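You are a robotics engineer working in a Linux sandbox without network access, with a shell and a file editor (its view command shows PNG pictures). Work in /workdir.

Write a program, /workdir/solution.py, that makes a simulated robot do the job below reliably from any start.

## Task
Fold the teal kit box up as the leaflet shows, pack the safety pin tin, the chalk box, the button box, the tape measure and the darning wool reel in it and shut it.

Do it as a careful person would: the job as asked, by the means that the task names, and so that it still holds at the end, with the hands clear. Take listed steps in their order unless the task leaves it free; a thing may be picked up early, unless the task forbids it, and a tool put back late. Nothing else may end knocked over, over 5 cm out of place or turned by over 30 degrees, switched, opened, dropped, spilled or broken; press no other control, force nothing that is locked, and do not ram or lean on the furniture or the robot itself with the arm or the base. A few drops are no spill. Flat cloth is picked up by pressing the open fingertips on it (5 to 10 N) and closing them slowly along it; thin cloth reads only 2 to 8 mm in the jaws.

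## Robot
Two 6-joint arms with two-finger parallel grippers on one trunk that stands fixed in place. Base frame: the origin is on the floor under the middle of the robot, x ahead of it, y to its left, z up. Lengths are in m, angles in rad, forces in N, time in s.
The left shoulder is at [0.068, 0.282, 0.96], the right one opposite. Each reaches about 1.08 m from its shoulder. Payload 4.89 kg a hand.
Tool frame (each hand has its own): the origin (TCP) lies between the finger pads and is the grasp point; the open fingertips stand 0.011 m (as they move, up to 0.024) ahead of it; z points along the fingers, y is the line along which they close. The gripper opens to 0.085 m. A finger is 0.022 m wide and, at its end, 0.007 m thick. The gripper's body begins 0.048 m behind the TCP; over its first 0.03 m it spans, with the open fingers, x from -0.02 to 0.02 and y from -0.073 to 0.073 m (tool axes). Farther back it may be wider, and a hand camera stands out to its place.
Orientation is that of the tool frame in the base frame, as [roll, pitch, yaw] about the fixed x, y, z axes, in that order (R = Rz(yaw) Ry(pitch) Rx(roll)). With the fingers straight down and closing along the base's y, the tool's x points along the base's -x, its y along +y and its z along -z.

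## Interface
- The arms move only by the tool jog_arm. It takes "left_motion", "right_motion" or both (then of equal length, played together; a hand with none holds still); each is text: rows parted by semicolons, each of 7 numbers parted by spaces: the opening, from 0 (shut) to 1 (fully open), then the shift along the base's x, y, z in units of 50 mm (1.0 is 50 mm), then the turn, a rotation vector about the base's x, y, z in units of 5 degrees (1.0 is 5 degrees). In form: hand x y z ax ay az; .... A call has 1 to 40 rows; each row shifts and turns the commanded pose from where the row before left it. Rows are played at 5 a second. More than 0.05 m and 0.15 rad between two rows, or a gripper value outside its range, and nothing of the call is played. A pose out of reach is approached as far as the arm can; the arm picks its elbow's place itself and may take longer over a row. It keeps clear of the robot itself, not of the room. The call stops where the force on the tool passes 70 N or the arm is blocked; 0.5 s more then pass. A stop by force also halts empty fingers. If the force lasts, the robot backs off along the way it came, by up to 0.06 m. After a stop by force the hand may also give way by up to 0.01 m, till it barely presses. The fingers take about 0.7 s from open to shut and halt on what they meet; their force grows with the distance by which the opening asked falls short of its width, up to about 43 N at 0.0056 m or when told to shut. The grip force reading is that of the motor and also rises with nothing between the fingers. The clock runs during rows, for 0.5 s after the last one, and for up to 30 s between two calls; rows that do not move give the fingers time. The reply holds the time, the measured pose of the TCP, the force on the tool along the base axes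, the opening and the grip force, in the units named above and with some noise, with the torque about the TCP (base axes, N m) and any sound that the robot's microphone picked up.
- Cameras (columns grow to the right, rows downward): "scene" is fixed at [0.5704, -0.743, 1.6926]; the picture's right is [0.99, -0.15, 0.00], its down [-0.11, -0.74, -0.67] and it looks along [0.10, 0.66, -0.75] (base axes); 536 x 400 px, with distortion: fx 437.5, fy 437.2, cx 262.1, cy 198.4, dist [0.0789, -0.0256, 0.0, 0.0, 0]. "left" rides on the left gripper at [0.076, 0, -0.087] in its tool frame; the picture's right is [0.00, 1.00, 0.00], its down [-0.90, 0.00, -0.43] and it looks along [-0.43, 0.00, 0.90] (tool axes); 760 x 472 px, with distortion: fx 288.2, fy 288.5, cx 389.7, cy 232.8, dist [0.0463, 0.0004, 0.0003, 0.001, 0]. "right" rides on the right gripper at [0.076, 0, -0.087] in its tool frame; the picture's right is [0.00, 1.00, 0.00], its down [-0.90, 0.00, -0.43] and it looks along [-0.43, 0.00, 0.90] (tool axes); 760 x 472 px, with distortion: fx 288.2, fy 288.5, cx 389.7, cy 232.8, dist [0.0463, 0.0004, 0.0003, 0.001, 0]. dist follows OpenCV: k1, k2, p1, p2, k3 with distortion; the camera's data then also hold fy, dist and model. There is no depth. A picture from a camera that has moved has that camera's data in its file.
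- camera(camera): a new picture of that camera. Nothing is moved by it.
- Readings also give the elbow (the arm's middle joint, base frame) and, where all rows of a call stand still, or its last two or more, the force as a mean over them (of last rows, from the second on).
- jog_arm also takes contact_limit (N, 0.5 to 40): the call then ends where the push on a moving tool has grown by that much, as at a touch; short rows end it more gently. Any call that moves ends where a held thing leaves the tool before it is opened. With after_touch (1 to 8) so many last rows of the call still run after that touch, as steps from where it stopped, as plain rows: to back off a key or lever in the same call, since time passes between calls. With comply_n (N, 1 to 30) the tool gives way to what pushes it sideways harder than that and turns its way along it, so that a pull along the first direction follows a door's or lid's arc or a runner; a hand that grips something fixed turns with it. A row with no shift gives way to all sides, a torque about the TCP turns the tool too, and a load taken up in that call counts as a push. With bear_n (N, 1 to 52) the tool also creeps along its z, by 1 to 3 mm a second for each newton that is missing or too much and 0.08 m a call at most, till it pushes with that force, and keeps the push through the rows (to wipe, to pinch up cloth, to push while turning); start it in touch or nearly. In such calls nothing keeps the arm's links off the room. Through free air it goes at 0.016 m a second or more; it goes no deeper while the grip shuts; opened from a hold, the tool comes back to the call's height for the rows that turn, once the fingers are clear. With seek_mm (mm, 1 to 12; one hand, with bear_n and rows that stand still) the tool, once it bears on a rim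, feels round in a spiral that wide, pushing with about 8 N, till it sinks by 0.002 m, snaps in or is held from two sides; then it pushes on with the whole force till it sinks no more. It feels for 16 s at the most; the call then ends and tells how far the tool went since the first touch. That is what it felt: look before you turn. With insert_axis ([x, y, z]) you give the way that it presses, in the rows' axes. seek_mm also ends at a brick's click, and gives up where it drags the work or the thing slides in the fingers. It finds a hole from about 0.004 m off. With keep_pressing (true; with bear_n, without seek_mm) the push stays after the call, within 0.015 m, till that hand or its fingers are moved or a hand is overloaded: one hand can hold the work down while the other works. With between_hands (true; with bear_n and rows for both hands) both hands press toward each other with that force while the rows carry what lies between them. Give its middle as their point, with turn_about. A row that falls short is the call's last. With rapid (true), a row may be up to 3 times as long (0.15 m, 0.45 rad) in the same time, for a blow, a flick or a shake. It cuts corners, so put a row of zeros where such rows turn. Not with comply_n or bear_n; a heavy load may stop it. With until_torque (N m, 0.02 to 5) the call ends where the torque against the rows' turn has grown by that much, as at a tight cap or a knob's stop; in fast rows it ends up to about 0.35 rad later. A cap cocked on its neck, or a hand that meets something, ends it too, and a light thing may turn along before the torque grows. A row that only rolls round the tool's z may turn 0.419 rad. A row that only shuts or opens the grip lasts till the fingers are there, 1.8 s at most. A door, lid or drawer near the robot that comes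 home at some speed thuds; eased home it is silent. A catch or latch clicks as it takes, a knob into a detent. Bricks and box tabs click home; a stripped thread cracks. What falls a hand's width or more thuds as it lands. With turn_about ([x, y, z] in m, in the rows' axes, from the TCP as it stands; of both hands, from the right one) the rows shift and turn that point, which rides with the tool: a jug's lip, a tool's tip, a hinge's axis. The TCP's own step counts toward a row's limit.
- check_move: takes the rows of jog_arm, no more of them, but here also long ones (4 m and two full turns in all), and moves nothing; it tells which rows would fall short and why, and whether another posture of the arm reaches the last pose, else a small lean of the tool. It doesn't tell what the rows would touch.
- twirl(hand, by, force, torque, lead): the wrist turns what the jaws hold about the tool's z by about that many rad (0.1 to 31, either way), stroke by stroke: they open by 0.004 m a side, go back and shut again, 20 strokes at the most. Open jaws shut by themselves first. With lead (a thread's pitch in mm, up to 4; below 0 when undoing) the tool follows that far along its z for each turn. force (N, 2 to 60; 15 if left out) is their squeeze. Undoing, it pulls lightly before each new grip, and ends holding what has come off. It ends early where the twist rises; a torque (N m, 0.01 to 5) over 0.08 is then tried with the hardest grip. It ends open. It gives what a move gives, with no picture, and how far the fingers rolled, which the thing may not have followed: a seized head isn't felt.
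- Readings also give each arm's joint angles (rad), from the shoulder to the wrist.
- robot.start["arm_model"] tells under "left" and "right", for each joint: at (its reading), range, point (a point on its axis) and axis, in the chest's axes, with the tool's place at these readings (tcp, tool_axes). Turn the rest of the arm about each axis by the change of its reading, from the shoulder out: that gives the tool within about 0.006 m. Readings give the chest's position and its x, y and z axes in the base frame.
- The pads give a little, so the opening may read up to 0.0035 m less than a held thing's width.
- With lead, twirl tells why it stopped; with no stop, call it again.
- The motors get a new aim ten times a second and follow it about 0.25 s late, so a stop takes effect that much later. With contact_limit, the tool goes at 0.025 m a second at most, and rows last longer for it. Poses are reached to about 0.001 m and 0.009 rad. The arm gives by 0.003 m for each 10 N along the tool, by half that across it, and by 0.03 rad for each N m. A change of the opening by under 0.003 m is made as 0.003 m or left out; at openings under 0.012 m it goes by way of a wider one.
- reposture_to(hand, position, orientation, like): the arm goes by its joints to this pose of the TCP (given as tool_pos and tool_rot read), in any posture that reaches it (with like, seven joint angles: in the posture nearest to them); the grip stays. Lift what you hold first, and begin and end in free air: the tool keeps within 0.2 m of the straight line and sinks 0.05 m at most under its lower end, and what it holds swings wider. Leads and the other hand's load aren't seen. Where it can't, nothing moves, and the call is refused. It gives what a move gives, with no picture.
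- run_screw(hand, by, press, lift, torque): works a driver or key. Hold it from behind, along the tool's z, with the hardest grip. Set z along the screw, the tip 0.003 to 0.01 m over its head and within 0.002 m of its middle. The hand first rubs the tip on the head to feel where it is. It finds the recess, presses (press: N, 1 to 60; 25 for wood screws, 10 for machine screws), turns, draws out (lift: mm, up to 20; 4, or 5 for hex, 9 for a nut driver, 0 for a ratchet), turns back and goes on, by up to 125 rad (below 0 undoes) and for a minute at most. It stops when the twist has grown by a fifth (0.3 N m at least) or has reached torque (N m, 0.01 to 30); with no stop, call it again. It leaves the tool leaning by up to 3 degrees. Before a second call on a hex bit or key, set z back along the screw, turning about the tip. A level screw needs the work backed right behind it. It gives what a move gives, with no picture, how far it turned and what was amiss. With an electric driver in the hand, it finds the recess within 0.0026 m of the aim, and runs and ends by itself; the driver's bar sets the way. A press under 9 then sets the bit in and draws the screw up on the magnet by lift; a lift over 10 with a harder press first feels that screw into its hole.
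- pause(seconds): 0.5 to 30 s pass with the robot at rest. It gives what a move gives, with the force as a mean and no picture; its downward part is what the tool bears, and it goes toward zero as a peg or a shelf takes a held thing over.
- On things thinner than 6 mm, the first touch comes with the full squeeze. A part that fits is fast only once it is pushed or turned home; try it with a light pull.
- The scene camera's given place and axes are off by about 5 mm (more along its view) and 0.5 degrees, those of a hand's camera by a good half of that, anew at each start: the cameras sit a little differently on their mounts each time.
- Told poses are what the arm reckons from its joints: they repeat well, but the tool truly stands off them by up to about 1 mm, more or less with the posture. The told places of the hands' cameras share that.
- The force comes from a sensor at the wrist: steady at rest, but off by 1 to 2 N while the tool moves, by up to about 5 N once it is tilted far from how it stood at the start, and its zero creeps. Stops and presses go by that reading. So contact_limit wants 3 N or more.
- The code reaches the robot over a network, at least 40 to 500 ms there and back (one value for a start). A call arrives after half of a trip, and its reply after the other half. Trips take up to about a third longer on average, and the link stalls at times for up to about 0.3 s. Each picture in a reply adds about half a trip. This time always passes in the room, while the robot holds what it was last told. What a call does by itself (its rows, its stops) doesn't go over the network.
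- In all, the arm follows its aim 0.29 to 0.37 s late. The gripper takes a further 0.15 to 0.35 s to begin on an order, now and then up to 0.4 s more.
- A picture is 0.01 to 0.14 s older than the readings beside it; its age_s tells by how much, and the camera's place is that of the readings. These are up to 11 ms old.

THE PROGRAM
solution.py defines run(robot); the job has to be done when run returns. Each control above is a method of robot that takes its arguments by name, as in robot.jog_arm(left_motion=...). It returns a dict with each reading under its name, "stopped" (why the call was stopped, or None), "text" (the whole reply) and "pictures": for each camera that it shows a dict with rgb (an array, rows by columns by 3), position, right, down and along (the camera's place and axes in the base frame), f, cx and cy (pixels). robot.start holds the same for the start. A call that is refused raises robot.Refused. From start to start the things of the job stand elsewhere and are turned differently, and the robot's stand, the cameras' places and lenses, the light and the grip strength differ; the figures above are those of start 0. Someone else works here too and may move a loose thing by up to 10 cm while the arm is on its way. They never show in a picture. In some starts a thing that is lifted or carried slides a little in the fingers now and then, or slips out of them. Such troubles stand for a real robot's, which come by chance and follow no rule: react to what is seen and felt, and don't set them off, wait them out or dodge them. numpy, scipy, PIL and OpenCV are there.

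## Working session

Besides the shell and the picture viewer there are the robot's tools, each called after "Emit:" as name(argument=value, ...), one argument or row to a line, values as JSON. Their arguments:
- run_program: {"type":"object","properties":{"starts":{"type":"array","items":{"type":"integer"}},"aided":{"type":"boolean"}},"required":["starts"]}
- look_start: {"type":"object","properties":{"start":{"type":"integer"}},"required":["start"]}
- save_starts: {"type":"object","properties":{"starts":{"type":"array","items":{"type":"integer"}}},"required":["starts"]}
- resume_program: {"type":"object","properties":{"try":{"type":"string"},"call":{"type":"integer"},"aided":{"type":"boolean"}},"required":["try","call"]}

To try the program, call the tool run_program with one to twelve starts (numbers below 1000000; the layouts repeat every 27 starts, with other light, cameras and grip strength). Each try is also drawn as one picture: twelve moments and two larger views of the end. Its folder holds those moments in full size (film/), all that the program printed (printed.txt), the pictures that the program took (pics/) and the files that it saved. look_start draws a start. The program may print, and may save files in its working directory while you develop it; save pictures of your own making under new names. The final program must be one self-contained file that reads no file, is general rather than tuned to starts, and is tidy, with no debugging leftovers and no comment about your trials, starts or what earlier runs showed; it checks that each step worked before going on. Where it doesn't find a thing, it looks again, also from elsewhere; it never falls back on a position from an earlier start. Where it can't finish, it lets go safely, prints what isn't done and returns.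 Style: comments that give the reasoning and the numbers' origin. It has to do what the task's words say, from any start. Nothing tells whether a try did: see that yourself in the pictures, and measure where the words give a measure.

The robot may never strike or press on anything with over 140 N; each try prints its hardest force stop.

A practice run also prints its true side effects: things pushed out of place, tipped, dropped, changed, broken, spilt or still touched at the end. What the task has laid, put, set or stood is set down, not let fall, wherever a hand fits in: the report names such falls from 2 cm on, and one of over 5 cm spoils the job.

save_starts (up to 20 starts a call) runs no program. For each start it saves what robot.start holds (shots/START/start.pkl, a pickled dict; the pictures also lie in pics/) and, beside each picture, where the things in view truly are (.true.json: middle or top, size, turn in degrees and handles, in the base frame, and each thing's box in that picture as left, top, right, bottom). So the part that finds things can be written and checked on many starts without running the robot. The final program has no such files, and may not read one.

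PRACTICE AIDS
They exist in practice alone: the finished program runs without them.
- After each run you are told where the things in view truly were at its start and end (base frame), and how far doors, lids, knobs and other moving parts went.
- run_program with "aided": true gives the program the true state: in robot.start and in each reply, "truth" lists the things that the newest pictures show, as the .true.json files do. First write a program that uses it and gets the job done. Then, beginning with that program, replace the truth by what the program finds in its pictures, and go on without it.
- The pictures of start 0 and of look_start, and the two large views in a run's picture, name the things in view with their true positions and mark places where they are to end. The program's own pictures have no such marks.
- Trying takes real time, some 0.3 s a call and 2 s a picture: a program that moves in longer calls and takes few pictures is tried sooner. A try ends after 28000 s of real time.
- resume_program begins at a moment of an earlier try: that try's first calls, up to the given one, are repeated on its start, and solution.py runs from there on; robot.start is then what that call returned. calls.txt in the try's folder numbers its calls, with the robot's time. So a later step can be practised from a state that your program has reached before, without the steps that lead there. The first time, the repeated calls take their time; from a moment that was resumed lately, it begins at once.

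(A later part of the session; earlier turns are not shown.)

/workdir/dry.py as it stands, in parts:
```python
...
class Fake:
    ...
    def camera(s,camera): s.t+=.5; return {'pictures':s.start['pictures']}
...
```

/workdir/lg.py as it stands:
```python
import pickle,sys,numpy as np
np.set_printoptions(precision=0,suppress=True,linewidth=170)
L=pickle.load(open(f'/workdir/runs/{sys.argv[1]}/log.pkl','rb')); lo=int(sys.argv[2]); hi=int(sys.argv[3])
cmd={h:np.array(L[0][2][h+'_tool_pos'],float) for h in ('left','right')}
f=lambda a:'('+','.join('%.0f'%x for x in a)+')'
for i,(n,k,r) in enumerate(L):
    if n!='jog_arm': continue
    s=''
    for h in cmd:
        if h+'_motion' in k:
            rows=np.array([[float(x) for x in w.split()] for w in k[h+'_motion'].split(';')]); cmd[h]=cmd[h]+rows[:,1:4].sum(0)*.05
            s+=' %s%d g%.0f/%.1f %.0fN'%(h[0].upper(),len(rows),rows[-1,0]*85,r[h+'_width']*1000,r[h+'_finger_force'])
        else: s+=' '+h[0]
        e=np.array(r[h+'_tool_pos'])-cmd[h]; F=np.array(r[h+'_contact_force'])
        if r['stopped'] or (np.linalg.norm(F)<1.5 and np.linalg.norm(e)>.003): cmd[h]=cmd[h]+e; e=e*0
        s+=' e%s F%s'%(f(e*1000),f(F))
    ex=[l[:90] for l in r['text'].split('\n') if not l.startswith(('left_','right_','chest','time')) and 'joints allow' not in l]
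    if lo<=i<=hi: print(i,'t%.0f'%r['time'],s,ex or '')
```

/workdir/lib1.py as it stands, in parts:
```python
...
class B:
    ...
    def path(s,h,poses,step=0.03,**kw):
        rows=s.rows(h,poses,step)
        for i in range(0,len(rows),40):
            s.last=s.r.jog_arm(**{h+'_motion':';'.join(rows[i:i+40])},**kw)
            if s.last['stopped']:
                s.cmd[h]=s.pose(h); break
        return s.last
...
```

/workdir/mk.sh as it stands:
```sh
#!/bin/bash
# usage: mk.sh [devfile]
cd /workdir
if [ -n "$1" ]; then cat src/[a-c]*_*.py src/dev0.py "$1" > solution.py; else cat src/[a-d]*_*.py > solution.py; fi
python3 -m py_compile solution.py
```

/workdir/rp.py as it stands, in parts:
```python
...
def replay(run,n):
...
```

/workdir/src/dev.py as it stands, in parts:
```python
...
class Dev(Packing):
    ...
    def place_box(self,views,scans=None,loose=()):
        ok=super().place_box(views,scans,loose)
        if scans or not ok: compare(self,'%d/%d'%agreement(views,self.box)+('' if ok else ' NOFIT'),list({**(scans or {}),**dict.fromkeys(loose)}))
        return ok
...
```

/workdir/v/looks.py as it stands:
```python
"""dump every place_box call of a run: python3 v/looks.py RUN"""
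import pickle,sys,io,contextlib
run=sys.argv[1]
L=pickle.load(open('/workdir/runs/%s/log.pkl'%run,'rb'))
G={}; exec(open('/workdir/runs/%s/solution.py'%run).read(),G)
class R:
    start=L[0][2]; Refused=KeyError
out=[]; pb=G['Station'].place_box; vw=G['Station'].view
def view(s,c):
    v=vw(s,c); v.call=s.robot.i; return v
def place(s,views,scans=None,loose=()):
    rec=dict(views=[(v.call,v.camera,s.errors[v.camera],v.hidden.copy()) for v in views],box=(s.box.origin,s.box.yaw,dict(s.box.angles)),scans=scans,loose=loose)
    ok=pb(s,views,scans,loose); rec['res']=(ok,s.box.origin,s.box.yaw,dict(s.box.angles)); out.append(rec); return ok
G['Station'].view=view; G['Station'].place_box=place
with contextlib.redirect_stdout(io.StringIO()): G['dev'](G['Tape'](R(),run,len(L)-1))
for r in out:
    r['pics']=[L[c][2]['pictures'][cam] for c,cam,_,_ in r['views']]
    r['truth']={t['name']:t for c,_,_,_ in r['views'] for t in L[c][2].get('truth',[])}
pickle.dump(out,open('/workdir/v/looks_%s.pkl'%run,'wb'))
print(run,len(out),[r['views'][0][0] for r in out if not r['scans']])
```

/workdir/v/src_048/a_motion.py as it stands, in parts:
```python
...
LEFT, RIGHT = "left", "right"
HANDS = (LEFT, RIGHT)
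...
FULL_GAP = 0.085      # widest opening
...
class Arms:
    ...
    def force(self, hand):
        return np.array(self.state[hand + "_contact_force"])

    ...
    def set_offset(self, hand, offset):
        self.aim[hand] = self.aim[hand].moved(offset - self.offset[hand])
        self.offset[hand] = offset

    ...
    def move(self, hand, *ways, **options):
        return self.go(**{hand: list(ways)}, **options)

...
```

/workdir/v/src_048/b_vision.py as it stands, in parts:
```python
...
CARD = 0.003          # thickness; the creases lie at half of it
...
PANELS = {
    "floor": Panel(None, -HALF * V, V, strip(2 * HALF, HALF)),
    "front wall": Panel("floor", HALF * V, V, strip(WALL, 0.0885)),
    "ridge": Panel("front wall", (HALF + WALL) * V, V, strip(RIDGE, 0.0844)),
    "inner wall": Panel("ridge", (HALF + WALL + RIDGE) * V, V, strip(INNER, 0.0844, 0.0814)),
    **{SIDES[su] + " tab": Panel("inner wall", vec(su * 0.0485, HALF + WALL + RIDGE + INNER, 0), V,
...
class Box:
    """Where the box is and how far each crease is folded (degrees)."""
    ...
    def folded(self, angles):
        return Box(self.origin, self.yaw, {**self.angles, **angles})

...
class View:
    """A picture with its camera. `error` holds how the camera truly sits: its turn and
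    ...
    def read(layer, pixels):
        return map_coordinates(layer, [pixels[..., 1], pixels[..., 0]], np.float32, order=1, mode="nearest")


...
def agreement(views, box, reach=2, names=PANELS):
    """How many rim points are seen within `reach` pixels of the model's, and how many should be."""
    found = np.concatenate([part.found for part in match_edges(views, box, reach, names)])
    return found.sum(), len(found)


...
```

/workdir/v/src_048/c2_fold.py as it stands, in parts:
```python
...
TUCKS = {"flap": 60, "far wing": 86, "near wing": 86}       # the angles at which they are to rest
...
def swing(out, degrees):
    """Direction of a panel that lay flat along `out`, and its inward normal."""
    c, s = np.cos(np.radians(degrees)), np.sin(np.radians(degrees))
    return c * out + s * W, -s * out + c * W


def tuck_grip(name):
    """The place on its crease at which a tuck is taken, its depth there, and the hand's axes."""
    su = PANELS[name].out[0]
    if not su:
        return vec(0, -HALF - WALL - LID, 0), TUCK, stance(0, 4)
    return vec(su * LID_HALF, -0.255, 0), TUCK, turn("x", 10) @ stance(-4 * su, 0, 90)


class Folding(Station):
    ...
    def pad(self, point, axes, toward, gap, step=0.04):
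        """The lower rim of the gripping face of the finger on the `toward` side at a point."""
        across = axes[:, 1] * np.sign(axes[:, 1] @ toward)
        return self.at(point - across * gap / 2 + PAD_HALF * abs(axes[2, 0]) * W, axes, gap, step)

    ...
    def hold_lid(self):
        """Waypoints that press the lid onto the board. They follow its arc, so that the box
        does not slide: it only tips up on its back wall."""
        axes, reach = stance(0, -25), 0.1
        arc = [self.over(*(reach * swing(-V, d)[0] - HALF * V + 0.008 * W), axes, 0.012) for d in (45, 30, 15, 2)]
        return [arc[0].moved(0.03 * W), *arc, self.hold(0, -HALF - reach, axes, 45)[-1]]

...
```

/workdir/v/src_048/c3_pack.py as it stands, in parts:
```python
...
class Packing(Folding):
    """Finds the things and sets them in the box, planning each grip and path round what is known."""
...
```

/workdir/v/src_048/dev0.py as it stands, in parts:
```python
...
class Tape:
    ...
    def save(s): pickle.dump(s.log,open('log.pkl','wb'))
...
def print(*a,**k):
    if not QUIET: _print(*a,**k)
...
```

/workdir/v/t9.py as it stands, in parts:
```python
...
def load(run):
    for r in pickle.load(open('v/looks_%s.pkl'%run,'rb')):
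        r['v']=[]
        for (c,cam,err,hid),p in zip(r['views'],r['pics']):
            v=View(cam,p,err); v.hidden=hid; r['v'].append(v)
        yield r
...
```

Emit:
run_program(
  starts=[126],
  aided=true,
)

```text
start 126: the program ran to its end; ended at 406 s after 132 calls; force stops 0; side effects: none; picture: runs/049_start126/film.png
truly, at the start (base frame, m): teal kit box middle [0.715, 0.031, 0.91], turned 180.0 degrees; safety pin tin middle [0.715, 0.325, 0.918], turned -86.0 degrees; teal kit box inside top [0.715, 0.03, 0.912], turned 180.0 degrees; chalk box middle [0.63, 0.325, 0.917], turned -93.0 degrees; button box middle [0.67, -0.405, 0.918], turned -85.0 degrees; tape measure middle [0.8, 0.325, 0.918], turned -90.0 degrees; darning wool reel middle [0.77, -0.405, 0.919], turned -90.0 degrees; teal kit box right lid wing middle [0.612, -0.193, 0.91], turned to 0.0 degrees (shut 90.0, open 0.0); teal kit box right front ear middle [0.602, 0.144, 0.91], turned to -0.0 degrees (shut 90.0, open 0.0); teal kit box right back ear middle [0.602, -0.081, 0.91], turned to 0.0 degrees (shut 90.0, open 0.0); teal kit box lid middle [0.715, -0.19, 0.91], turned to 0.0 degrees (shut 90.0, open 0.0); teal kit box lid flap middle [0.715, -0.293, 0.91], turned to 0.0 degrees (shut 90.0, open 0.0); teal kit box right side middle [0.602, 0.031, 0.91], turned to -0.0 degrees (shut 90.0, open 0.0); teal kit box back wall middle [0.715, -0.082, 0.91], turned to -0.0 degrees (shut 90.0, open 0.0); teal kit box wall top middle [0.715, 0.175, 0.91], turned to -0.0 degrees (shut 90.0, open 0.0); teal kit box front wall middle [0.715, 0.145, 0.91], turned to -0.0 degrees (shut 90.0, open 0.0)
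truly, at the end (base frame, m): teal kit box middle [0.684, 0.03, 0.91], turned -178.0 degrees; safety pin tin middle [0.717, 0.324, 0.918], turned -86.0 degrees; teal kit box inside top [0.684, 0.028, 0.912], turned -178.0 degrees; chalk box middle [0.632, 0.324, 0.917], turned -93.0 degrees; button box middle [0.671, -0.406, 0.918], turned -85.0 degrees; tape measure middle [0.802, 0.324, 0.918], turned -90.0 degrees; darning wool reel middle [0.771, -0.406, 0.919], turned -90.0 degrees; teal kit box lid flap middle [0.692, -0.238, 1.049], turned to 60.0 degrees (shut 90.0, open 0.0); teal kit box wall top middle [0.681, 0.113, 0.963], turned to 93.4 degrees (shut 90.0, open 0.0); teal kit box right lid wing middle [0.606, -0.164, 1.002], turned to 86.2 degrees (shut 90.0, open 0.0); teal kit box front wall middle [0.681, 0.117, 0.937], turned to 89.5 degrees (shut 90.0, open 0.0); teal kit box inner wall middle [0.681, 0.109, 0.937], turned to 85.8 degrees (shut 90.0, open 0.0); teal kit box right front ear middle [0.624, 0.111, 0.937], turned to 89.6 degrees (shut 90.0, open 0.0); teal kit box lid middle [0.69, -0.17, 0.983], turned to -0.6 degrees (shut 90.0, open 0.0); teal kit box left front ear middle [0.738, 0.115, 0.937], turned to 89.6 degrees (shut 90.0, open 0.0); teal kit box right side middle [0.597, 0.027, 0.937], turned to 89.6 degrees (shut 90.0, open 0.0)
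truly, parts that move: teal kit box right lid wing turns from 90 (shut) to 0 (open) degrees: 0 at the start, 0 to 148.2 on the way, 86.2 at the end; teal kit box right front ear turns from 90 (shut) to 0 (open) degrees: -0 at the start, -50.1 to 145.6 on the way, 89.6 at the end; teal kit box right back ear turns from 90 (shut) to 0 (open) degrees: 0 at the start, -50.1 to 145.1 on the way, 85 at the end; teal kit box lid turns from 90 (shut) to 0 (open) degrees: 0 at the start, -0.6 to 10.2 on the way, -0.6 at the end; teal kit box lid flap turns from 90 (shut) to 0 (open) degrees: 0 at the start, 0 to 105.3 on the way, 60 at the end; teal kit box right side turns from 90 (shut) to 0 (open) degrees: -0 at the start, -0 to 152.5 on the way, 89.6 at the end; teal kit box back wall turns from 90 (shut) to 0 (open) degrees: -0 at the start, -0 to 90.5 on the way, 33.1 at the end; teal kit box wall top turns from 90 (shut) to 0 (open) degrees: -0 at the start, -0 to 95 on the way, 93.4 at the end
c32 t78 399/415 (673,31,0.1) err(0.6,-1.3,0.1) fs 88/? ffe -23/-22 fbe -22/-22
c44 t115 366/415 (675,31,0.4) err(0.6,-0.5,-0.6) ns 88/? nfe -25/-24 nbe -24/-24
c56 t160 364/449 (675,30,0.4) err(1.0,-0.7,-0.6) fs 87/? ns 86/? nbe 83/84 fbe 82/83
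c68 t202 334/399 (675,30,0.5) err(1.1,-0.6,-0.5) fs 87/? ns 86/? ffe 84/85 nfe 83/84
== call 68 ears
c87 t258 372/427 (676,29,0.6) err(0.7,-1.6,-0.4) fw 90/90
clicks 2
c104 t316 404/487 (682,30,1.8) err(0.4,-0.3,-0.2) bw 36/? l 1/-0 nw 30/30 f -0/1
c132 t404 428/520 (684,29,1.7) err(0.5,-0.7,-0.3) bw 32/? l -0/-1 f 59/60 fw 86/? nw 87/86
== call 132 open
== call 132 end
```

```bash
cd /workdir && ./mk.sh && md5sum solution.py && cat runs/048_start126/pics/136_right.json && sed -n 98,136p runs/048_start126/calls.txt | tr '\n' ';' && echo && sed -n 98,136p runs/048_start124/calls.txt | tr '\n' ';'; echo; cat v/t9.py | head -40
```

```text
0660393e612b0dfcf4a34e48798afeec  solution.py
{"position": [0.5594, -0.2602, 1.2484], "right": [0.0008, 1.0, 0.0033], "down": [0.902, -0.0022, 0.4318], "along": [0.4318, 0.0026, -0.902], "f": 288.2, "cx": 389.7, "cy": 232.8, "fy": 288.5, "dist": [0.0463, 0.0004, 0.0003, 0.001, 0], "model": "radial", "age_s": 0.023}98 293.3 s jog_arm;99 302.4 s jog_arm;100 304.0 s jog_arm;101 307.9 s pause;102 312.8 s jog_arm;103 316.4 s jog_arm;104 316.9 s camera;105 317.6 s camera;106 328.1 s jog_arm;107 330.2 s jog_arm;108 332.2 s jog_arm;109 333.8 s jog_arm;110 335.3 s jog_arm;111 336.7 s jog_arm;112 340.7 s jog_arm;113 345.5 s jog_arm;114 346.9 s jog_arm;115 350.8 s pause;116 353.3 s jog_arm;117 357.1 s jog_arm;118 359.1 s jog_arm;119 361.0 s jog_arm;120 364.2 s jog_arm;121 370.6 s jog_arm;122 372.0 s jog_arm;123 375.9 s pause;124 378.4 s jog_arm;125 380.7 s jog_arm;126 386.5 s jog_arm;127 387.8 s jog_arm;128 391.8 s pause;129 394.3 s jog_arm;130 397.8 s jog_arm;131 404.0 s jog_arm;132 407.9 s jog_arm;133 408.3 s camera;134 409.0 s camera;135 418.4 s jog_arm;136 421.5 s jog_arm;
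98 253.3 s jog_arm;99 258.6 s jog_arm;100 260.4 s jog_arm;101 269.1 s jog_arm;102 270.3 s jog_arm;103 274.1 s pause;104 278.5 s jog_arm;105 280.9 s jog_arm;106 281.0 s camera;107 281.4 s camera;108 291.9 s jog_arm;109 293.7 s jog_arm;110 295.3 s jog_arm;111 296.7 s jog_arm;112 299.5 s jog_arm;113 303.9 s jog_arm;114 304.9 s jog_arm;115 308.6 s pause;116 311.4 s jog_arm;117 314.8 s jog_arm;118 316.4 s jog_arm;119 317.8 s jog_arm;120 320.6 s jog_arm;121 326.0 s jog_arm;122 327.0 s jog_arm;123 330.7 s pause;124 332.9 s jog_arm;125 334.9 s jog_arm;126 340.3 s jog_arm;127 341.3 s jog_arm;128 345.0 s pause;129 347.2 s jog_arm;130 350.4 s jog_arm;131 356.2 s jog_arm;132 358.8 s jog_arm;133 359.0 s camera;134 359.3 s camera;135 369.1 s jog_arm;136 371.9 s jog_arm;
exec(open('rp.py').read())
import time
SHORT={'far side':'left side','near side':'right side','ridge':'wall top','flap':'lid flap','far wing':'left lid wing','near wing':'right lid wing'}
def tname(n): return 'teal kit box '+SHORT.get(n,n.replace('far','left').replace('near','right'))
def load(run):
    for r in pickle.load(open('v/looks_%s.pkl'%run,'rb')):
        r['v']=[]
        for (c,cam,err,hid),p in zip(r['views'],r['pics']):
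            v=View(cam,p,err); v.hidden=hid; r['v'].append(v)
        yield r
def err(r,o,yaw):
    b=r['truth'].get('teal kit box')
    return '(%.1f,%.1f,%.1f)'%(*((o-b['centre'])[:2]*1000),(yaw-b['yaw'])%360-180) if b else '?'
if __name__=='__main__':
  for f in sorted(glob.glob('v/looks_*.pkl')):
    run=f[8:-4]
    for r in load(run):
        if r['scans'] or r['views'][0][0]<100: continue
        b0=Box(*r['box']); ok,o,y,a=r['res']; b1=Box(o,y,a)
        print(run,r['views'][0][0],len(r['v']),ok,err(r,b0.origin,b0.yaw),'->',err(r,o,y),[tuple(map(int,agreement([v],b0))) for v in r['v']],[tuple(map(int,agreement([v],b1))) for v in r['v']],'bw %.0f l %.0f'%(a['back wall'],a['lid']))
```

```bash
cd /workdir && cat rp.py && python3 v/looks.py 049_start126 && cat > v/t20.py <<'E'
__name__='x'; exec(open('v/t9.py').read())
import json
from PIL import Image
def pic(run,n):
    d=json.load(open('runs/%s/pics/%s.json'%(run,n))); d['rgb']=np.array(Image.open('runs/%s/pics/%s.png'%(run,n)).convert('RGB')); return d
class J(Station):
    def __init__(s,b): s.box=b
R=list(load('049_start126'))
def vs(r,names,run='048_start126'):
    out=[]
    for (c,cam,err,hid),n in zip(r['views'],names):
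        v=View(cam,pic(run,n),err); v.hidden=hid; out.append(v)
    return out
def show(b): return np.round(b.origin*1000,1),round(b.yaw,1),{k:round(a) for k,a in b.angles.items() if k in('back wall','lid','flap','far wing','near wing')}
if __name__=='x':
  for r,names in ((R[-2],('135_left','136_right')),(R[-1],('169_left','170_right'))):
    V_=vs(r,names); j=J(Box(*r['box'])); print(j.place_box(V_,r['scans'],r['loose']),show(j.box),agreement(V_,j.box))
    print([(a,*map(int,agreement(V_,j.box.folded({'flap':a}),names=['flap']))) for a in range(-20,110,4)])
E
python3 v/t20.py
```

```text
"""replay(run, n): the job object of that run just before call n+1; views rebuilt with the current source."""
import pickle,glob,os,sys
def replay(run,n):
    cache='/workdir/v/rp_%s_%d.pkl'%(run,n)
    L=pickle.load(open('/workdir/runs/%s/log.pkl'%run,'rb'))
    if not os.path.exists(cache):
        G={}; exec(open('/workdir/runs/%s/solution.py'%run).read(),G)
        class Stop(BaseException): pass
        class R:
            start=L[0][2]; Refused=KeyError
            def __getattr__(s,k):
                def f(**kw): raise Stop
                return f
        jobs=[]; init=G['Station'].__init__
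        def ini(s,r): init(s,r); jobs.append(s)
        G['Station'].__init__=ini
        try: G['dev'](G['Tape'](R(),run,n))
        except Stop: pass
        j=jobs[0]
        pickle.dump(dict(errors=j.errors,box=(j.box.origin,j.box.yaw,j.box.angles),lies={i.name:(l.middle,l.axes) for i,l in getattr(j,'lies',{}).items()}),open(cache,'wb'))
    return L,pickle.load(open(cache,'rb'))
exec(''.join(open(f).read() for f in sorted(glob.glob('/workdir/src/[a-c]*_*.py'))))
np.set_printoptions(precision=1,suppress=True,linewidth=170)
def vw(L,S,i):
    c=L[i][1]['camera']; return View(c,L[i][2]['pictures'][c],S['errors'][c])
def tr(L,i,name):
    return next((t for t in L[i][2].get('truth',[]) if t['name']==name),None)
049_start126 8 [19]
True (array([681.4,  30.6, 909.7]), np.float64(-0.4), {'back wall': 36, 'lid': 8, 'flap': -1, 'far wing': 0, 'near wing': 30}) (np.int64(401), 491)
[(-20, 3, 19), (-16, 3, 18), (-12, 4, 18), (-8, 4, 18), (-4, 16, 17), (0, 17, 18), (4, 8, 19), (8, 5, 19), (12, 3, 18), (16, 1, 20), (20, 1, 23), (24, 0, 23), (28, 0, 23), (32, 0, 19), (36, 0, 39), (40, 0, 44), (44, 0, 45), (48, 0, 45), (52, 0, 45), (56, 0, 47), (60, 0, 47), (64, 0, 47), (68, 0, 47), (72, 0, 48), (76, 0, 48), (80, 0, 48), (84, 0, 48), (88, 0, 33), (92, 0, 23), (96, 1, 24), (100, 1, 24), (104, 1, 24), (108, 2, 25)]
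True (array([683.7,  30.3, 909.7]), np.float64(-0.6), {'back wall': 28, 'lid': 2, 'flap': 1, 'far wing': 86, 'near wing': 86}) (np.int64(423), 505)
[(-20, 5, 32), (-16, 5, 29), (-12, 9, 29), (-8, 21, 27), (-4, 26, 26), (0, 26, 26), (4, 25, 25), (8, 25, 25), (12, 9, 25), (16, 6, 24), (20, 4, 23), (24, 4, 21), (28, 3, 21), (32, 2, 21), (36, 2, 21), (40, 2, 21), (44, 1, 20), (48, 1, 20), (52, 0, 19), (56, 0, 0), (60, 0, 36), (64, 0, 39), (68, 0, 40), (72, 0, 40), (76, 0, 43), (80, 0, 47), (84, 0, 47), (88, 0, 48), (92, 0, 48), (96, 0, 44), (100, 0, 40), (104, 0, 33), (108, 0, 18)]
```

```bash
cd /workdir && ls runs/048_start126/film && python3 lg.py 049_start126 104 118
```

```text
00_0s.png
01_23s.png
02_64s.png
03_95s.png
04_123s.png
05_189s.png
06_234s.png
07_345s.png
08_431s.png
09_532s.png
10_736s.png
11_799s.png
105 t328  L22 g0/0.0 32N e(-1,-1,19) F(-5,2,31) r e(-0,-1,2) F(0,-1,2) 
106 t330  L5 g0/0.0 32N e(-1,-1,19) F(-5,2,31) R5 g85/85.3 0N e(-0,-1,1) F(0,0,1) 
107 t332  l e(-1,-1,19) F(-5,2,32) R4 g85/85.3 0N e(-0,-1,2) F(0,-1,1) 
108 t334  l e(-1,-1,19) F(-4,2,31) R3 g85/85.6 0N e(-0,-4,1) F(2,-10,1) 
109 t335  l e(-1,-1,19) F(-5,3,32) R1 g85/85.6 1N e(-0,-6,2) F(2,-15,1) 
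110 t338  l e(-1,-1,19) F(-4,3,31) R10 g85/85.6 0N e(0,-4,4) F(0,-9,4) 
111 t343  l e(-1,-1,19) F(-4,3,31) R18 g51/51.5 2N e(-1,-2,1) F(0,-4,-1) 
112 t344  l e(-1,-1,19) F(-3,3,31) R1 g51/51.5 2N e(-1,-1,1) F(-2,-4,0) 
114 t352  l e(-1,-1,19) F(-3,2,31) R7 g62/62.9 0N e(-0,-1,1) F(0,0,1) 
115 t355  L13 g0/0.0 32N e(-0,-1,19) F(-2,2,31) R13 g85/85.3 0N e(-0,-1,2) F(0,-0,0) 
116 t357  l e(-0,-1,19) F(-2,1,31) R4 g85/85.3 0N e(0,-1,1) F(-1,1,1) 
117 t359  l e(-0,-1,19) F(-3,2,32) R3 g85/85.6 0N e(4,-1,2) F(14,0,1) 
118 t362  l e(-1,-1,19) F(-3,2,31) R10 g85/85.6 0N e(2,-2,2) F(7,-0,1) 
```

```bash
cd /workdir && cat > v/t21.py <<'E'
exec(open('v/t20.py').read().split("if __name__=='x':")[0])
r=R[-2]; V_=vs(r,('135_left','136_right')); j=J(Box(*r['box'])); j.place_box(V_,r['scans'],r['loose']); print(show(j.box))
r=R[-1]; V_=vs(r,('169_left','170_right')); j.box=j.box.folded({"back wall":29,**TUCKS}); print(j.place_box(V_,r['scans'],r['loose']),show(j.box),agreement(V_,j.box),agreement(V_,j.box,names=['flap']))
E
python3 v/t21.py
cat > solution.py <<'E'
import numpy as np
def run(robot):
    s=robot.start
    for k in ('left_tool_pos','right_tool_pos','left_contact_force','right_contact_force'): print(k,s[k])
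    for c in ('right','scene','left'):
        r=robot.camera(camera=c)
        for t in r.get('truth',[]):
            if t['name'] in ('teal kit box','teal kit box lid','teal kit box lid flap','teal kit box back wall'): print(c,t['name'],t['centre'],t.get('now'),t.get('yaw'))
E
```

```text
(array([681.4,  30.6, 909.7]), np.float64(-0.4), {'back wall': 36, 'lid': 8, 'flap': -1, 'far wing': 0, 'near wing': 30})
True (array([683.8,  30.3, 909.7]), np.float64(-0.6), {'back wall': 26, 'lid': 6, 'flap': 52, 'far wing': 87, 'near wing': 86}) (np.int64(392), 493) (np.int64(0), 19)
```

Emit:
resume_program(
  try="048_start126",
  call=108,
  aided=true,
)

```text
start 126: the program ran to its end; ended at 334 s after 3 calls; force stops 0; side effects: kit box lid is still touched; picture: runs/050_start126/film.png
truly, at the start (base frame, m): teal kit box middle [0.715, 0.031, 0.91], turned 180.0 degrees; safety pin tin middle [0.715, 0.325, 0.918], turned -86.0 degrees; teal kit box inside top [0.715, 0.03, 0.912], turned 180.0 degrees; chalk box middle [0.63, 0.325, 0.917], turned -93.0 degrees; button box middle [0.67, -0.405, 0.918], turned -85.0 degrees; tape measure middle [0.8, 0.325, 0.918], turned -90.0 degrees; darning wool reel middle [0.77, -0.405, 0.919], turned -90.0 degrees; teal kit box right lid wing middle [0.612, -0.193, 0.91], turned to 0.0 degrees (shut 90.0, open 0.0); teal kit box right front ear middle [0.602, 0.144, 0.91], turned to -0.0 degrees (shut 90.0, open 0.0); teal kit box right back ear middle [0.602, -0.081, 0.91], turned to 0.0 degrees (shut 90.0, open 0.0); teal kit box lid middle [0.715, -0.19, 0.91], turned to 0.0 degrees (shut 90.0, open 0.0); teal kit box lid flap middle [0.715, -0.293, 0.91], turned to 0.0 degrees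 (shut 90.0, open 0.0); teal kit box right side middle [0.602, 0.031, 0.91], turned to -0.0 degrees (shut 90.0, open 0.0); teal kit box back wall middle [0.715, -0.082, 0.91], turned to -0.0 degrees (shut 90.0, open 0.0); teal kit box wall top middle [0.715, 0.175, 0.91], turned to -0.0 degrees (shut 90.0, open 0.0); teal kit box front wall middle [0.715, 0.145, 0.91], turned to -0.0 degrees (shut 90.0, open 0.0)
truly, at the end (base frame, m): teal kit box middle [0.681, 0.018, 0.956], turned 180.0 degrees; safety pin tin middle [0.717, 0.325, 0.918], turned -86.0 degrees; chalk box middle [0.632, 0.325, 0.917], turned -93.0 degrees; button box middle [0.671, -0.405, 0.918], turned -85.0 degrees; tape measure middle [0.802, 0.325, 0.918], turned -90.0 degrees; darning wool reel middle [0.771, -0.405, 0.919], turned -90.0 degrees; teal kit box lid flap middle [0.679, -0.294, 0.91], turned to 0.0 degrees (shut 90.0, open 0.0); teal kit box lid middle [0.68, -0.191, 0.91], turned to 1.2 degrees (shut 90.0, open 0.0); teal kit box back wall middle [0.68, -0.083, 0.911], turned to 30.0 degrees (shut 90.0, open 0.0); teal kit box left back ear middle [0.738, -0.07, 0.934], turned to 84.4 degrees (shut 90.0, open 0.0); teal kit box right back ear middle [0.623, -0.069, 0.934], turned to 84.4 degrees (shut 90.0, open 0.0); teal kit box right lid wing middle [0.58, -0.194, 0.92], turned to 29.4 degrees (shut 90.0, open 0.0); black project board middle [0.716, -0.04, 0.904], turned -90.0 degrees; teal kit box left lid wing middle [0.782, -0.195, 0.91], turned to 0.1 degrees (shut 90.0, open 0.0); teal kit box left side middle [0.768, 0.003, 0.979], turned to 89.6 degrees (shut 90.0, open 0.0); teal kit box right side middle [0.594, 0.004, 0.979], turned to 89.6 degrees (shut 90.0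, open 0.0)
truly, parts that move: teal kit box right lid wing turns from 90 (shut) to 0 (open) degrees: 0 at the start, 0 to 54.8 on the way, 29.4 at the end; teal kit box right front ear turns from 90 (shut) to 0 (open) degrees: -0 at the start, -53.6 to 146.5 on the way, 89.6 at the end; teal kit box right back ear turns from 90 (shut) to 0 (open) degrees: 0 at the start, -53.6 to 145.2 on the way, 84.4 at the end; teal kit box lid turns from 90 (shut) to 0 (open) degrees: 0 at the start, -0.1 to 19.1 on the way, 1.2 at the end; teal kit box lid flap turns from 90 (shut) to 0 (open) degrees: 0 at the start, -0.1 to 0 on the way, 0 at the end; teal kit box right side turns from 90 (shut) to 0 (open) degrees: -0 at the start, -0 to 153.4 on the way, 89.6 at the end; teal kit box back wall turns from 90 (shut) to 0 (open) degrees: -0 at the start, -0 to 88.3 on the way, 30 at the end; teal kit box wall top turns from 90 (shut) to 0 (open) degrees: -0 at the start, -0 to 97.5 on the way, 93.5 at the end
left_tool_pos [0.6803, -0.1463, 0.9339]
right_tool_pos [0.6782, -0.2821, 0.9227]
left_contact_force [-3.3, 1.5, 32.1]
right_contact_force [-0.1, 0.1, -0.1]
right teal kit box [0.681, 0.018, 0.956] None 180.0
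right teal kit box lid flap [0.679, -0.294, 0.91] 0.0 None
right teal kit box lid [0.68, -0.191, 0.91] 1.2 None
right teal kit box back wall [0.68, -0.083, 0.911] 30.0 None
scene teal kit box [0.681, 0.018, 0.956] None 180.0
scene teal kit box lid flap [0.679, -0.294, 0.91] 0.0 None
scene teal kit box lid [0.68, -0.191, 0.91] 1.2 None
scene teal kit box back wall [0.68, -0.083, 0.911] 30.0 None
left teal kit box [0.681, 0.018, 0.956] None 180.0
left teal kit box lid flap [0.679, -0.294, 0.91] 0.0 None
left teal kit box lid [0.68, -0.191, 0.91] 1.2 None
left teal kit box back wall [0.68, -0.083, 0.911] 30.0 None
```

```bash
cd /workdir && cat > v/t22.py <<'E'
exec(open('rp.py').read())
np.set_printoptions(precision=4)
L,S=replay('049_start126',106)
print(S['box'][:2],S['errors']['right'][6:],S['errors']['left'][6:])
for i in range(102,111):
    r=L[i][2]; print(i,L[i][0],r.get('right_tool_pos'),r.get('right_tool_rot'),r.get('right_contact_force'),r.get('left_tool_pos'))
E
python3 v/t22.py; python3 - <<'E'
import json
for n in ('135_left','136_right'): print(json.load(open('/workdir/runs/048_start126/pics/%s.json'%n))['position'])
import glob,os
fs=sorted(glob.glob('/workdir/runs/049_start126/pics/*.json'))
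for f in fs[-8:]:
    if 'true' not in f: print(os.path.basename(f),json.load(open(f))['position'])
E
python3 - <<'E'
from PIL import Image
im=Image.open('/workdir/runs/050_start126/pics/'+sorted(f for f in __import__('os').listdir('/workdir/runs/050_start126/pics') if f.endswith('right.png'))[-1]); im.resize((1520,944)).save('/workdir/v/f126b.png')
E
```

```text
(array([0.6824, 0.0297, 0.9097]), np.float64(1.7640425266482038)) [ 0.0001 -0.0002  0.0003] [-0.0001  0.0002 -0.0003]
102 jog_arm [0.6378, -0.2613, 1.1633] [-3.138, 0.0, -3.129] [0.2, 0.0, 1.1] [0.6543, 0.1189, 1.1336]
103 camera None None None None
104 camera None None None None
105 jog_arm [0.6369, -0.261, 1.164] [-3.138, 0.002, -3.129] [0.3, -0.7, 1.6] [0.6871, -0.1468, 0.9342]
106 jog_arm [0.6907, -0.2832, 0.9932] [3.074, 0.0, -3.11] [0.0, 0.0, 0.8] [0.6872, -0.1468, 0.9342]
107 jog_arm [0.6906, -0.2829, 0.9227] [3.074, 0.002, -3.11] [0.2, -0.8, 0.9] [0.6873, -0.1468, 0.9342]
108 jog_arm [0.6906, -0.2757, 0.9223] [3.081, 0.002, -3.11] [2.2, -10.3, 0.8] [0.6874, -0.1468, 0.9342]
109 jog_arm [0.6906, -0.2754, 0.9228] [3.084, 0.002, -3.11] [2.4, -15.0, 0.6] [0.6875, -0.1468, 0.9342]
110 jog_arm [0.6904, -0.2604, 0.955] [3.086, 0.004, -3.112] [0.5, -8.7, 4.3] [0.6876, -0.1465, 0.9342]
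[0.582, 0.1206, 1.2206]
[0.5594, -0.2602, 1.2484]
092_left.json [0.5781, 0.1697, 1.1493]
093_right.json [0.5814, -0.1414, 1.1489]
114_left.json [0.5788, 0.1681, 1.1498]
115_right.json [0.5803, -0.1414, 1.1488]
135_left.json [0.5793, 0.1178, 1.2202]
136_right.json [0.5615, -0.263, 1.2492]
167_left.json [0.5842, 0.116, 1.22]
168_right.json [0.5747, -0.2651, 1.249]
```

View /workdir/v/f126b.png

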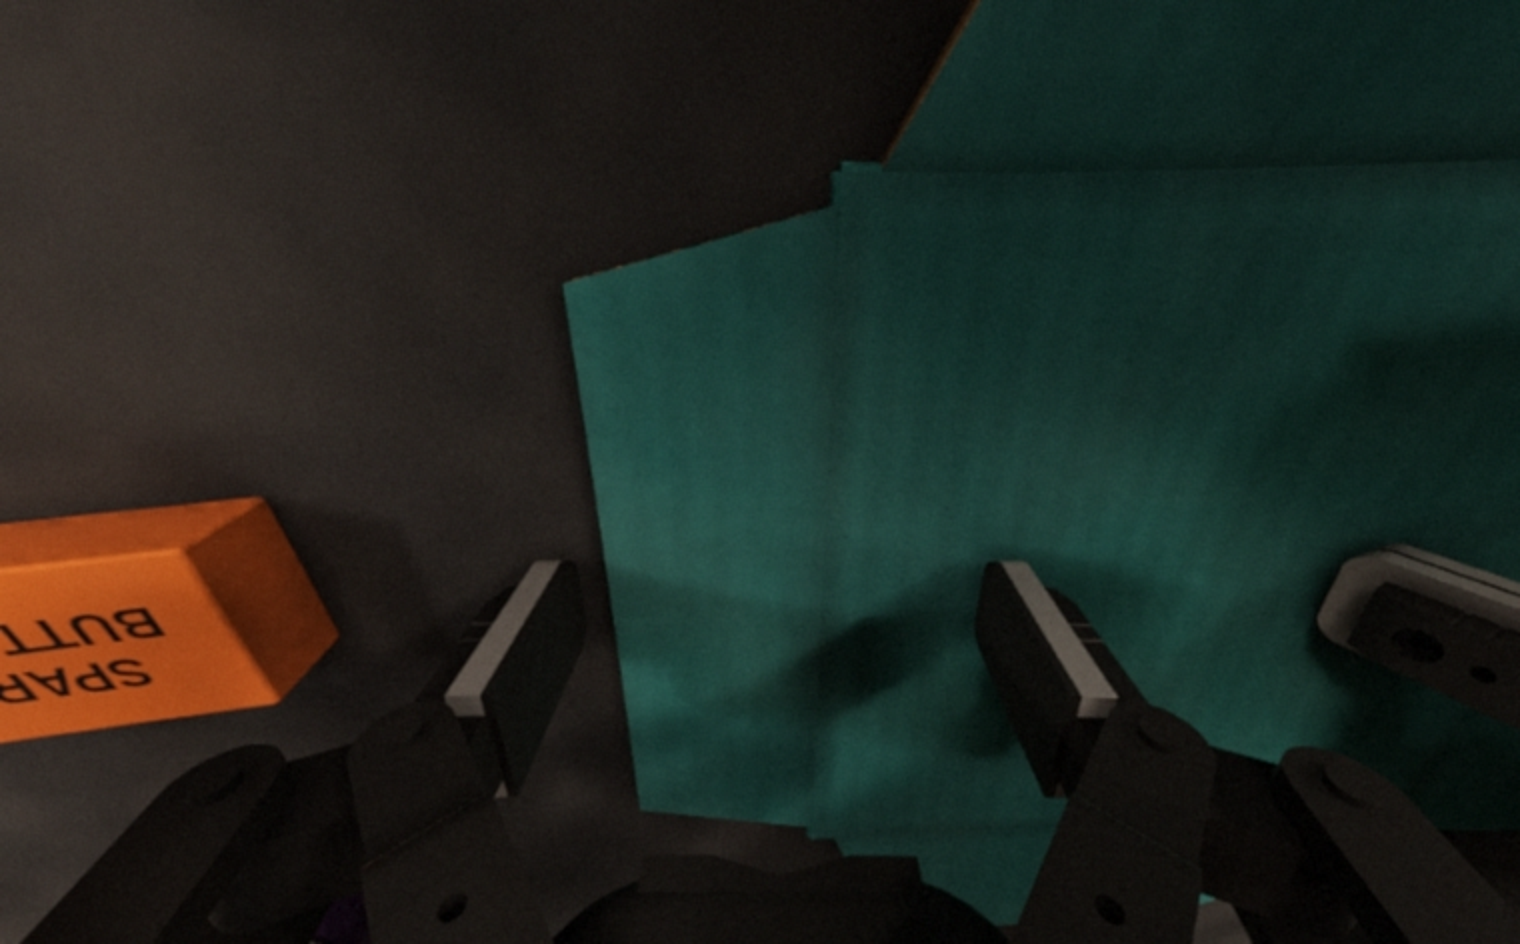

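```bash
cd /workdir && cat > v/dev126.py <<'E'
RESUME=[]
def dev(robot):
    import pickle
    S=pickle.load(open('/workdir/v/rp_049_start126_106.pkl','rb'))
    j=Packing(robot); a=j.arms; j.errors=S['errors']
    for h in HANDS: a.set_offset(h,j.errors[h][6:])
    j.box=Box((.6814,.0306,.9097),-0.4,{**S['box'][2],'lid':8})
    hinge,length,axes=tuck_grip('flap'); out=PANELS['flap'].out
    edge,floor=hinge+length*out,-0.001*W
    a.aim[RIGHT]=j.pad(edge+0.007*out+floor,axes,out,FULL_GAP,0.007); a.aim[LEFT]=j.hold_lid()[-1]
    show(j,RIGHT)
    zero=a.force(RIGHT); depth=.004; push=16
    def tr():
        for t in a.state.get('truth',[]):
            if t['name'] in ('teal kit box lid','teal kit box lid flap'): print('  ',t['name'][13:],t['centre'],t.get('now'),end='')
        print()
    for _ in range(3):
        a.move(RIGHT,j.pad(edge-depth*out+floor,axes,out,FULL_GAP,0.004))
        felt=(a.force(RIGHT)-zero)@(j.box.axes@out); show(j,RIGHT,'depth %.1f'%(depth*1000)); print('   left',a.force(LEFT)); tr()
        if felt>.8*push: break
        depth+=min((push-felt)/3000,.004)
    for degrees in np.arange(5,51,5):
        along,inward=swing(out,degrees)
        a.move(RIGHT,j.pad(hinge+(length-depth)*along+CARD/2*(W-inward)+floor,axes,out,FULL_GAP,0.006))
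        if degrees in (5,10,20,50): show(j,RIGHT,degrees); tr()
E
./mk.sh v/dev126.py
```

```text
(no output)
```

Emit:
resume_program(
  try="048_start126",
  call=108,
  aided=true,
)

```text
start 126: the program ran to its end; ended at 351 s after 13 calls; force stops 0; side effects: kit box lid is still touched; picture: runs/051_start126/film.png
truly, at the start (base frame, m): teal kit box middle [0.715, 0.031, 0.91], turned 180.0 degrees; safety pin tin middle [0.715, 0.325, 0.918], turned -86.0 degrees; teal kit box inside top [0.715, 0.03, 0.912], turned 180.0 degrees; chalk box middle [0.63, 0.325, 0.917], turned -93.0 degrees; button box middle [0.67, -0.405, 0.918], turned -85.0 degrees; tape measure middle [0.8, 0.325, 0.918], turned -90.0 degrees; darning wool reel middle [0.77, -0.405, 0.919], turned -90.0 degrees; teal kit box right lid wing middle [0.612, -0.193, 0.91], turned to 0.0 degrees (shut 90.0, open 0.0); teal kit box right front ear middle [0.602, 0.144, 0.91], turned to -0.0 degrees (shut 90.0, open 0.0); teal kit box right back ear middle [0.602, -0.081, 0.91], turned to 0.0 degrees (shut 90.0, open 0.0); teal kit box lid middle [0.715, -0.19, 0.91], turned to 0.0 degrees (shut 90.0, open 0.0); teal kit box lid flap middle [0.715, -0.293, 0.91], turned to 0.0 degrees (shut 90.0, open 0.0); teal kit box right side middle [0.602, 0.031, 0.91], turned to -0.0 degrees (shut 90.0, open 0.0); teal kit box back wall middle [0.715, -0.082, 0.91], turned to -0.0 degrees (shut 90.0, open 0.0); teal kit box wall top middle [0.715, 0.175, 0.91], turned to -0.0 degrees (shut 90.0, open 0.0); teal kit box front wall middle [0.715, 0.145, 0.91], turned to -0.0 degrees (shut 90.0, open 0.0)
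truly, at the end (base frame, m): teal kit box middle [0.682, 0.018, 0.956], turned 180.0 degrees; safety pin tin middle [0.717, 0.325, 0.918], turned -86.0 degrees; chalk box middle [0.632, 0.325, 0.917], turned -93.0 degrees; button box middle [0.671, -0.405, 0.918], turned -85.0 degrees; tape measure middle [0.802, 0.325, 0.918], turned -90.0 degrees; darning wool reel middle [0.771, -0.405, 0.919], turned -90.0 degrees; teal kit box lid middle [0.68, -0.191, 0.91], turned to 1.2 degrees (shut 90.0, open 0.0); teal kit box lid flap middle [0.68, -0.295, 0.91], turned to 0.0 degrees (shut 90.0, open 0.0); teal kit box back wall middle [0.681, -0.083, 0.911], turned to 30.0 degrees (shut 90.0, open 0.0); teal kit box left back ear middle [0.739, -0.07, 0.934], turned to 84.4 degrees (shut 90.0, open 0.0); teal kit box right back ear middle [0.624, -0.07, 0.934], turned to 84.5 degrees (shut 90.0, open 0.0); teal kit box right lid wing middle [0.58, -0.194, 0.92], turned to 29.4 degrees (shut 90.0, open 0.0); black project board middle [0.717, -0.04, 0.904], turned -90.0 degrees; teal kit box left lid wing middle [0.783, -0.195, 0.91], turned to 0.1 degrees (shut 90.0, open 0.0); teal kit box left side middle [0.768, 0.003, 0.979], turned to 89.6 degrees (shut 90.0, open 0.0); teal kit box right side middle [0.595, 0.004, 0.979], turned to 89.6 degrees (shut 90.0, open 0.0)
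truly, parts that move: teal kit box right lid wing turns from 90 (shut) to 0 (open) degrees: 0 at the start, 0 to 29.4 on the way, 29.4 at the end; teal kit box right front ear turns from 90 (shut) to 0 (open) degrees: -0 at the start, -0 to -0 on the way, -0 at the end; teal kit box right back ear turns from 90 (shut) to 0 (open) degrees: 0 at the start, 0 to 84.5 on the way, 84.5 at the end; teal kit box lid turns from 90 (shut) to 0 (open) degrees: 0 at the start, 0 to 1.2 on the way, 1.2 at the end; teal kit box lid flap turns from 90 (shut) to 0 (open) degrees: 0 at the start, 0 to 0 on the way, 0 at the end; teal kit box right side turns from 90 (shut) to 0 (open) degrees: -0 at the start, -0 to 89.6 on the way, 89.6 at the end; teal kit box back wall turns from 90 (shut) to 0 (open) degrees: -0 at the start, -0 to 30 on the way, 30 at the end; teal kit box wall top turns from 90 (shut) to 0 (open) degrees: -0 at the start, -0 to -0 on the way, -0 at the end
 r t332 [  -0.9 -312.2    2.9] e [-0.9  0.2  1. ] F [-0.1  0.1 -0.1] w 0.085
depth 4.0 r t334 [  -0.  -302.     4.9] e [-0.  -0.6  2.9] F [-0.1 -3.8  5. ] w 0.085
   left [-3.   1.4 31.8]
   lid flap [0.679, -0.294, 0.91] -0.0   lid [0.68, -0.191, 0.91] 1.2
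depth 8.0 r t335 [  -0.6 -297.9    5.5] e [-0.6 -0.5  3.5] F [ 1.1 -3.   4.3] w 0.085
   left [-3.2  1.6 31.9]
   lid flap [0.679, -0.294, 0.91] -0.0   lid [0.68, -0.191, 0.91] 1.2
depth 12.0 r t337 [  -0.5 -294.3    5.1] e [-0.5 -0.9  3.1] F [-0.2 -3.4  4.7] w 0.085
   left [-2.7  1.6 31.9]
   lid flap [0.679, -0.294, 0.91] -0.0   lid [0.68, -0.191, 0.91] 1.2
5 r t339 [  -0.3 -289.7    5.8] e [-0.3 -0.2  1.3] F [-0.3 -0.5  1.3] w 0.085
   lid flap [0.679, -0.294, 0.91] 0.0   lid [0.68, -0.191, 0.91] 1.2
10 r t340 [  -0.1 -289.1    7.1] e [-0.1  0.1  0. ] F [-0.6 -0.3  0.4] w 0.085
   lid flap [0.679, -0.294, 0.91] 0.0   lid [0.68, -0.191, 0.91] 1.2
20 r t343 [  -0.4 -288.7   12.4] e [-0.4 -0.5  0.3] F [-0.3 -0.4  0.3] w 0.085
   lid flap [0.679, -0.294, 0.91] 0.0   lid [0.68, -0.191, 0.91] 1.2
50 r t351 [  -0.7 -280.1   25.3] e [-0.7  0.   0.4] F [ 0.  -0.5  0.4] w 0.085
   lid [0.68, -0.191, 0.91] 1.2   lid flap [0.68, -0.295, 0.91] 0.0
== call 13 end
```

```bash
cd /workdir && cat > v/t23.py <<'E'
import pickle,sys,io,contextlib,glob,os
import numpy as np
def one(run):
    L=pickle.load(open('/workdir/runs/%s/log.pkl'%run,'rb'))
    G={}; exec(open('/workdir/runs/%s/solution.py'%run).read(),G)
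    class R:
        start=L[0][2]; Refused=KeyError
    out=[]; le=G['Folding'].lift_edge
    class Done(BaseException): pass
    def f(s,hand,hinge,o,length,axes,push,angle):
        i=s.robot.i; le(s,hand,hinge,o,length,axes,push,angle); n=s.robot.i
        F=lambda k:np.array(L[k][2][hand+'_contact_force']); z=lambda k:L[k][2][hand+'_tool_pos'][2]*1000
        ow=s.box.axes@o
        out.append('%s Fz%.1f push%s dz%.1f'%(hand[0],F(i+1)[2]-F(i)[2],'/'.join('%.0f'%(F(k)@ow) for k in range(i+2,n)),z(n-1)-z(i+1)))
        if len(out)==7: raise Done
    G['Folding'].lift_edge=f
    try:
        with contextlib.redirect_stdout(io.StringIO()): G['dev'](G['Tape'](R(),run,len(L)-1))
    except Done: pass
    except Exception as e: out.append(repr(e)[:40])
    return run+'  '+' | '.join(out)
from multiprocessing import Pool
runs=[r for p in sys.argv[1:] for r in sorted(os.path.basename(x) for x in glob.glob('/workdir/runs/%s*'%p))]
for s in Pool(4).imap(one,runs): print(s,flush=True)
E
nproc; timeout 560 python3 v/t23.py 044 046 047 049
```

```text
2
044_start0  l Fz1.7 push9/12 dz0.3 | r Fz0.1 push7/13 dz-0.8 | l Fz3.5 push9/11 dz0.3 | r Fz2.3 push7/14 dz-0.4 | r Fz3.0 push17 dz0.2 | r Fz0.6 push5/13/15 dz-1.0
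044_start2  l Fz2.2 push3/12 dz-0.4 | r Fz0.2 push11/13 dz-1.4 | l Fz1.6 push8/12 dz-0.4 | r Fz1.0 push6/13 dz-0.3 | r Fz1.7 push9/16 dz-0.5 | r Fz-0.7 push10/16 dz-0.7
044_start22  l Fz2.1 push6/13 dz0.0 | r Fz-0.2 push9/12 dz0.5 | l Fz3.2 push8/10 dz-0.1 | r Fz3.7 push9/14 dz-0.4 | r Fz3.1 push14 dz-0.5 | r Fz0.4 push10/13 dz-0.6
044_start29  l Fz2.1 push6/14 dz-0.3 | r Fz0.1 push7/14 dz-1.5 | l Fz2.7 push8/12 dz-0.6 | r Fz3.9 push8/15 dz-0.3 | r Fz2.2 push14 dz-0.1 | r Fz0.1 push8/15 dz-0.8
046_start1  l Fz1.5 push10/13 dz-0.3 | r Fz0.0 push7/13 dz-1.0 | l Fz2.7 push9/11 dz-0.3 | r Fz-0.3 push9/16 dz-0.6 | r Fz1.4 push10/15 dz-0.5 | r Fz2.0 push13 dz-0.6 | r Fz-0.5 push-0/0/8 dz1.6
046_start15  l Fz1.1 push10/12 dz0.4 | r Fz0.1 push10/14 dz-0.8 | l Fz0.6 push6/9/13 dz-0.5 | r Fz0.4 push11/15 dz-0.7 | r Fz0.4 push12/15 dz-1.0 | r Fz2.3 push10/14 dz0.6
046_start6  l Fz2.2 push5/15 dz0.2 | r Fz0.2 push10/12 dz-0.9 | l Fz0.1 push9/12 dz0.1 | r Fz0.2 push9/15 dz0.0 | r Fz2.6 push8/14 dz-0.6 | r Fz4.0 push15 dz-0.3
046_start7  l Fz1.1 push3/15 dz0.1 | r Fz-0.1 push11 dz-0.6 | l Fz1.5 push10 dz-0.1 | r Fz-0.4 push11/15 dz-0.3 | r Fz3.0 push9/14 dz-0.6 | r Fz-0.6 push8/17 dz0.1
046_start8  l Fz2.0 push7/13 dz0.0 | r Fz0.5 push8/13 dz-0.1 | l Fz3.4 push10 dz-0.2 | r Fz-0.4 push7/16 dz-0.6 | r Fz1.5 push7/14 dz-0.4 | r Fz3.0 push15 dz-0.4
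047_start10  l Fz1.9 push6/15 dz-0.2 | r Fz-0.7 push6/14 dz-0.5 | l Fz3.7 push11 dz-0.3 | r Fz0.1 push8/15 dz-0.8 | r Fz-1.0 push10/15 dz1.0 | r Fz2.0 push15 dz0.6
047_start6  l Fz2.1 push3/12 dz-0.2 | r Fz0.3 push11/11 dz0.0 | l Fz-0.2 push8/12 dz-0.3 | r Fz-0.2 push9/15 dz-0.5 | r Fz0.9 push10/14 dz0.1 | r Fz4.0 push11/16 dz-0.8
047_start9  l Fz2.6 push8/14 dz-0.4 | r Fz-0.6 push12/12 dz0.1 | l Fz0.2 push6/11 dz-0.2 | r Fz0.4 push13/15 dz-1.1 | r Fz0.8 push11/17 dz-0.6 | r Fz2.2 push11/16 dz-0.2
049_start126  l Fz1.8 push6/13 dz0.0 | r Fz0.4 push10/13 dz-0.6 | l Fz1.6 push9 dz-0.1 | r Fz-0.3 push9/14 dz-0.2 | r Fz0.1 push10/15 dz0.1 | r Fz0.7 push15 dz0.4
```

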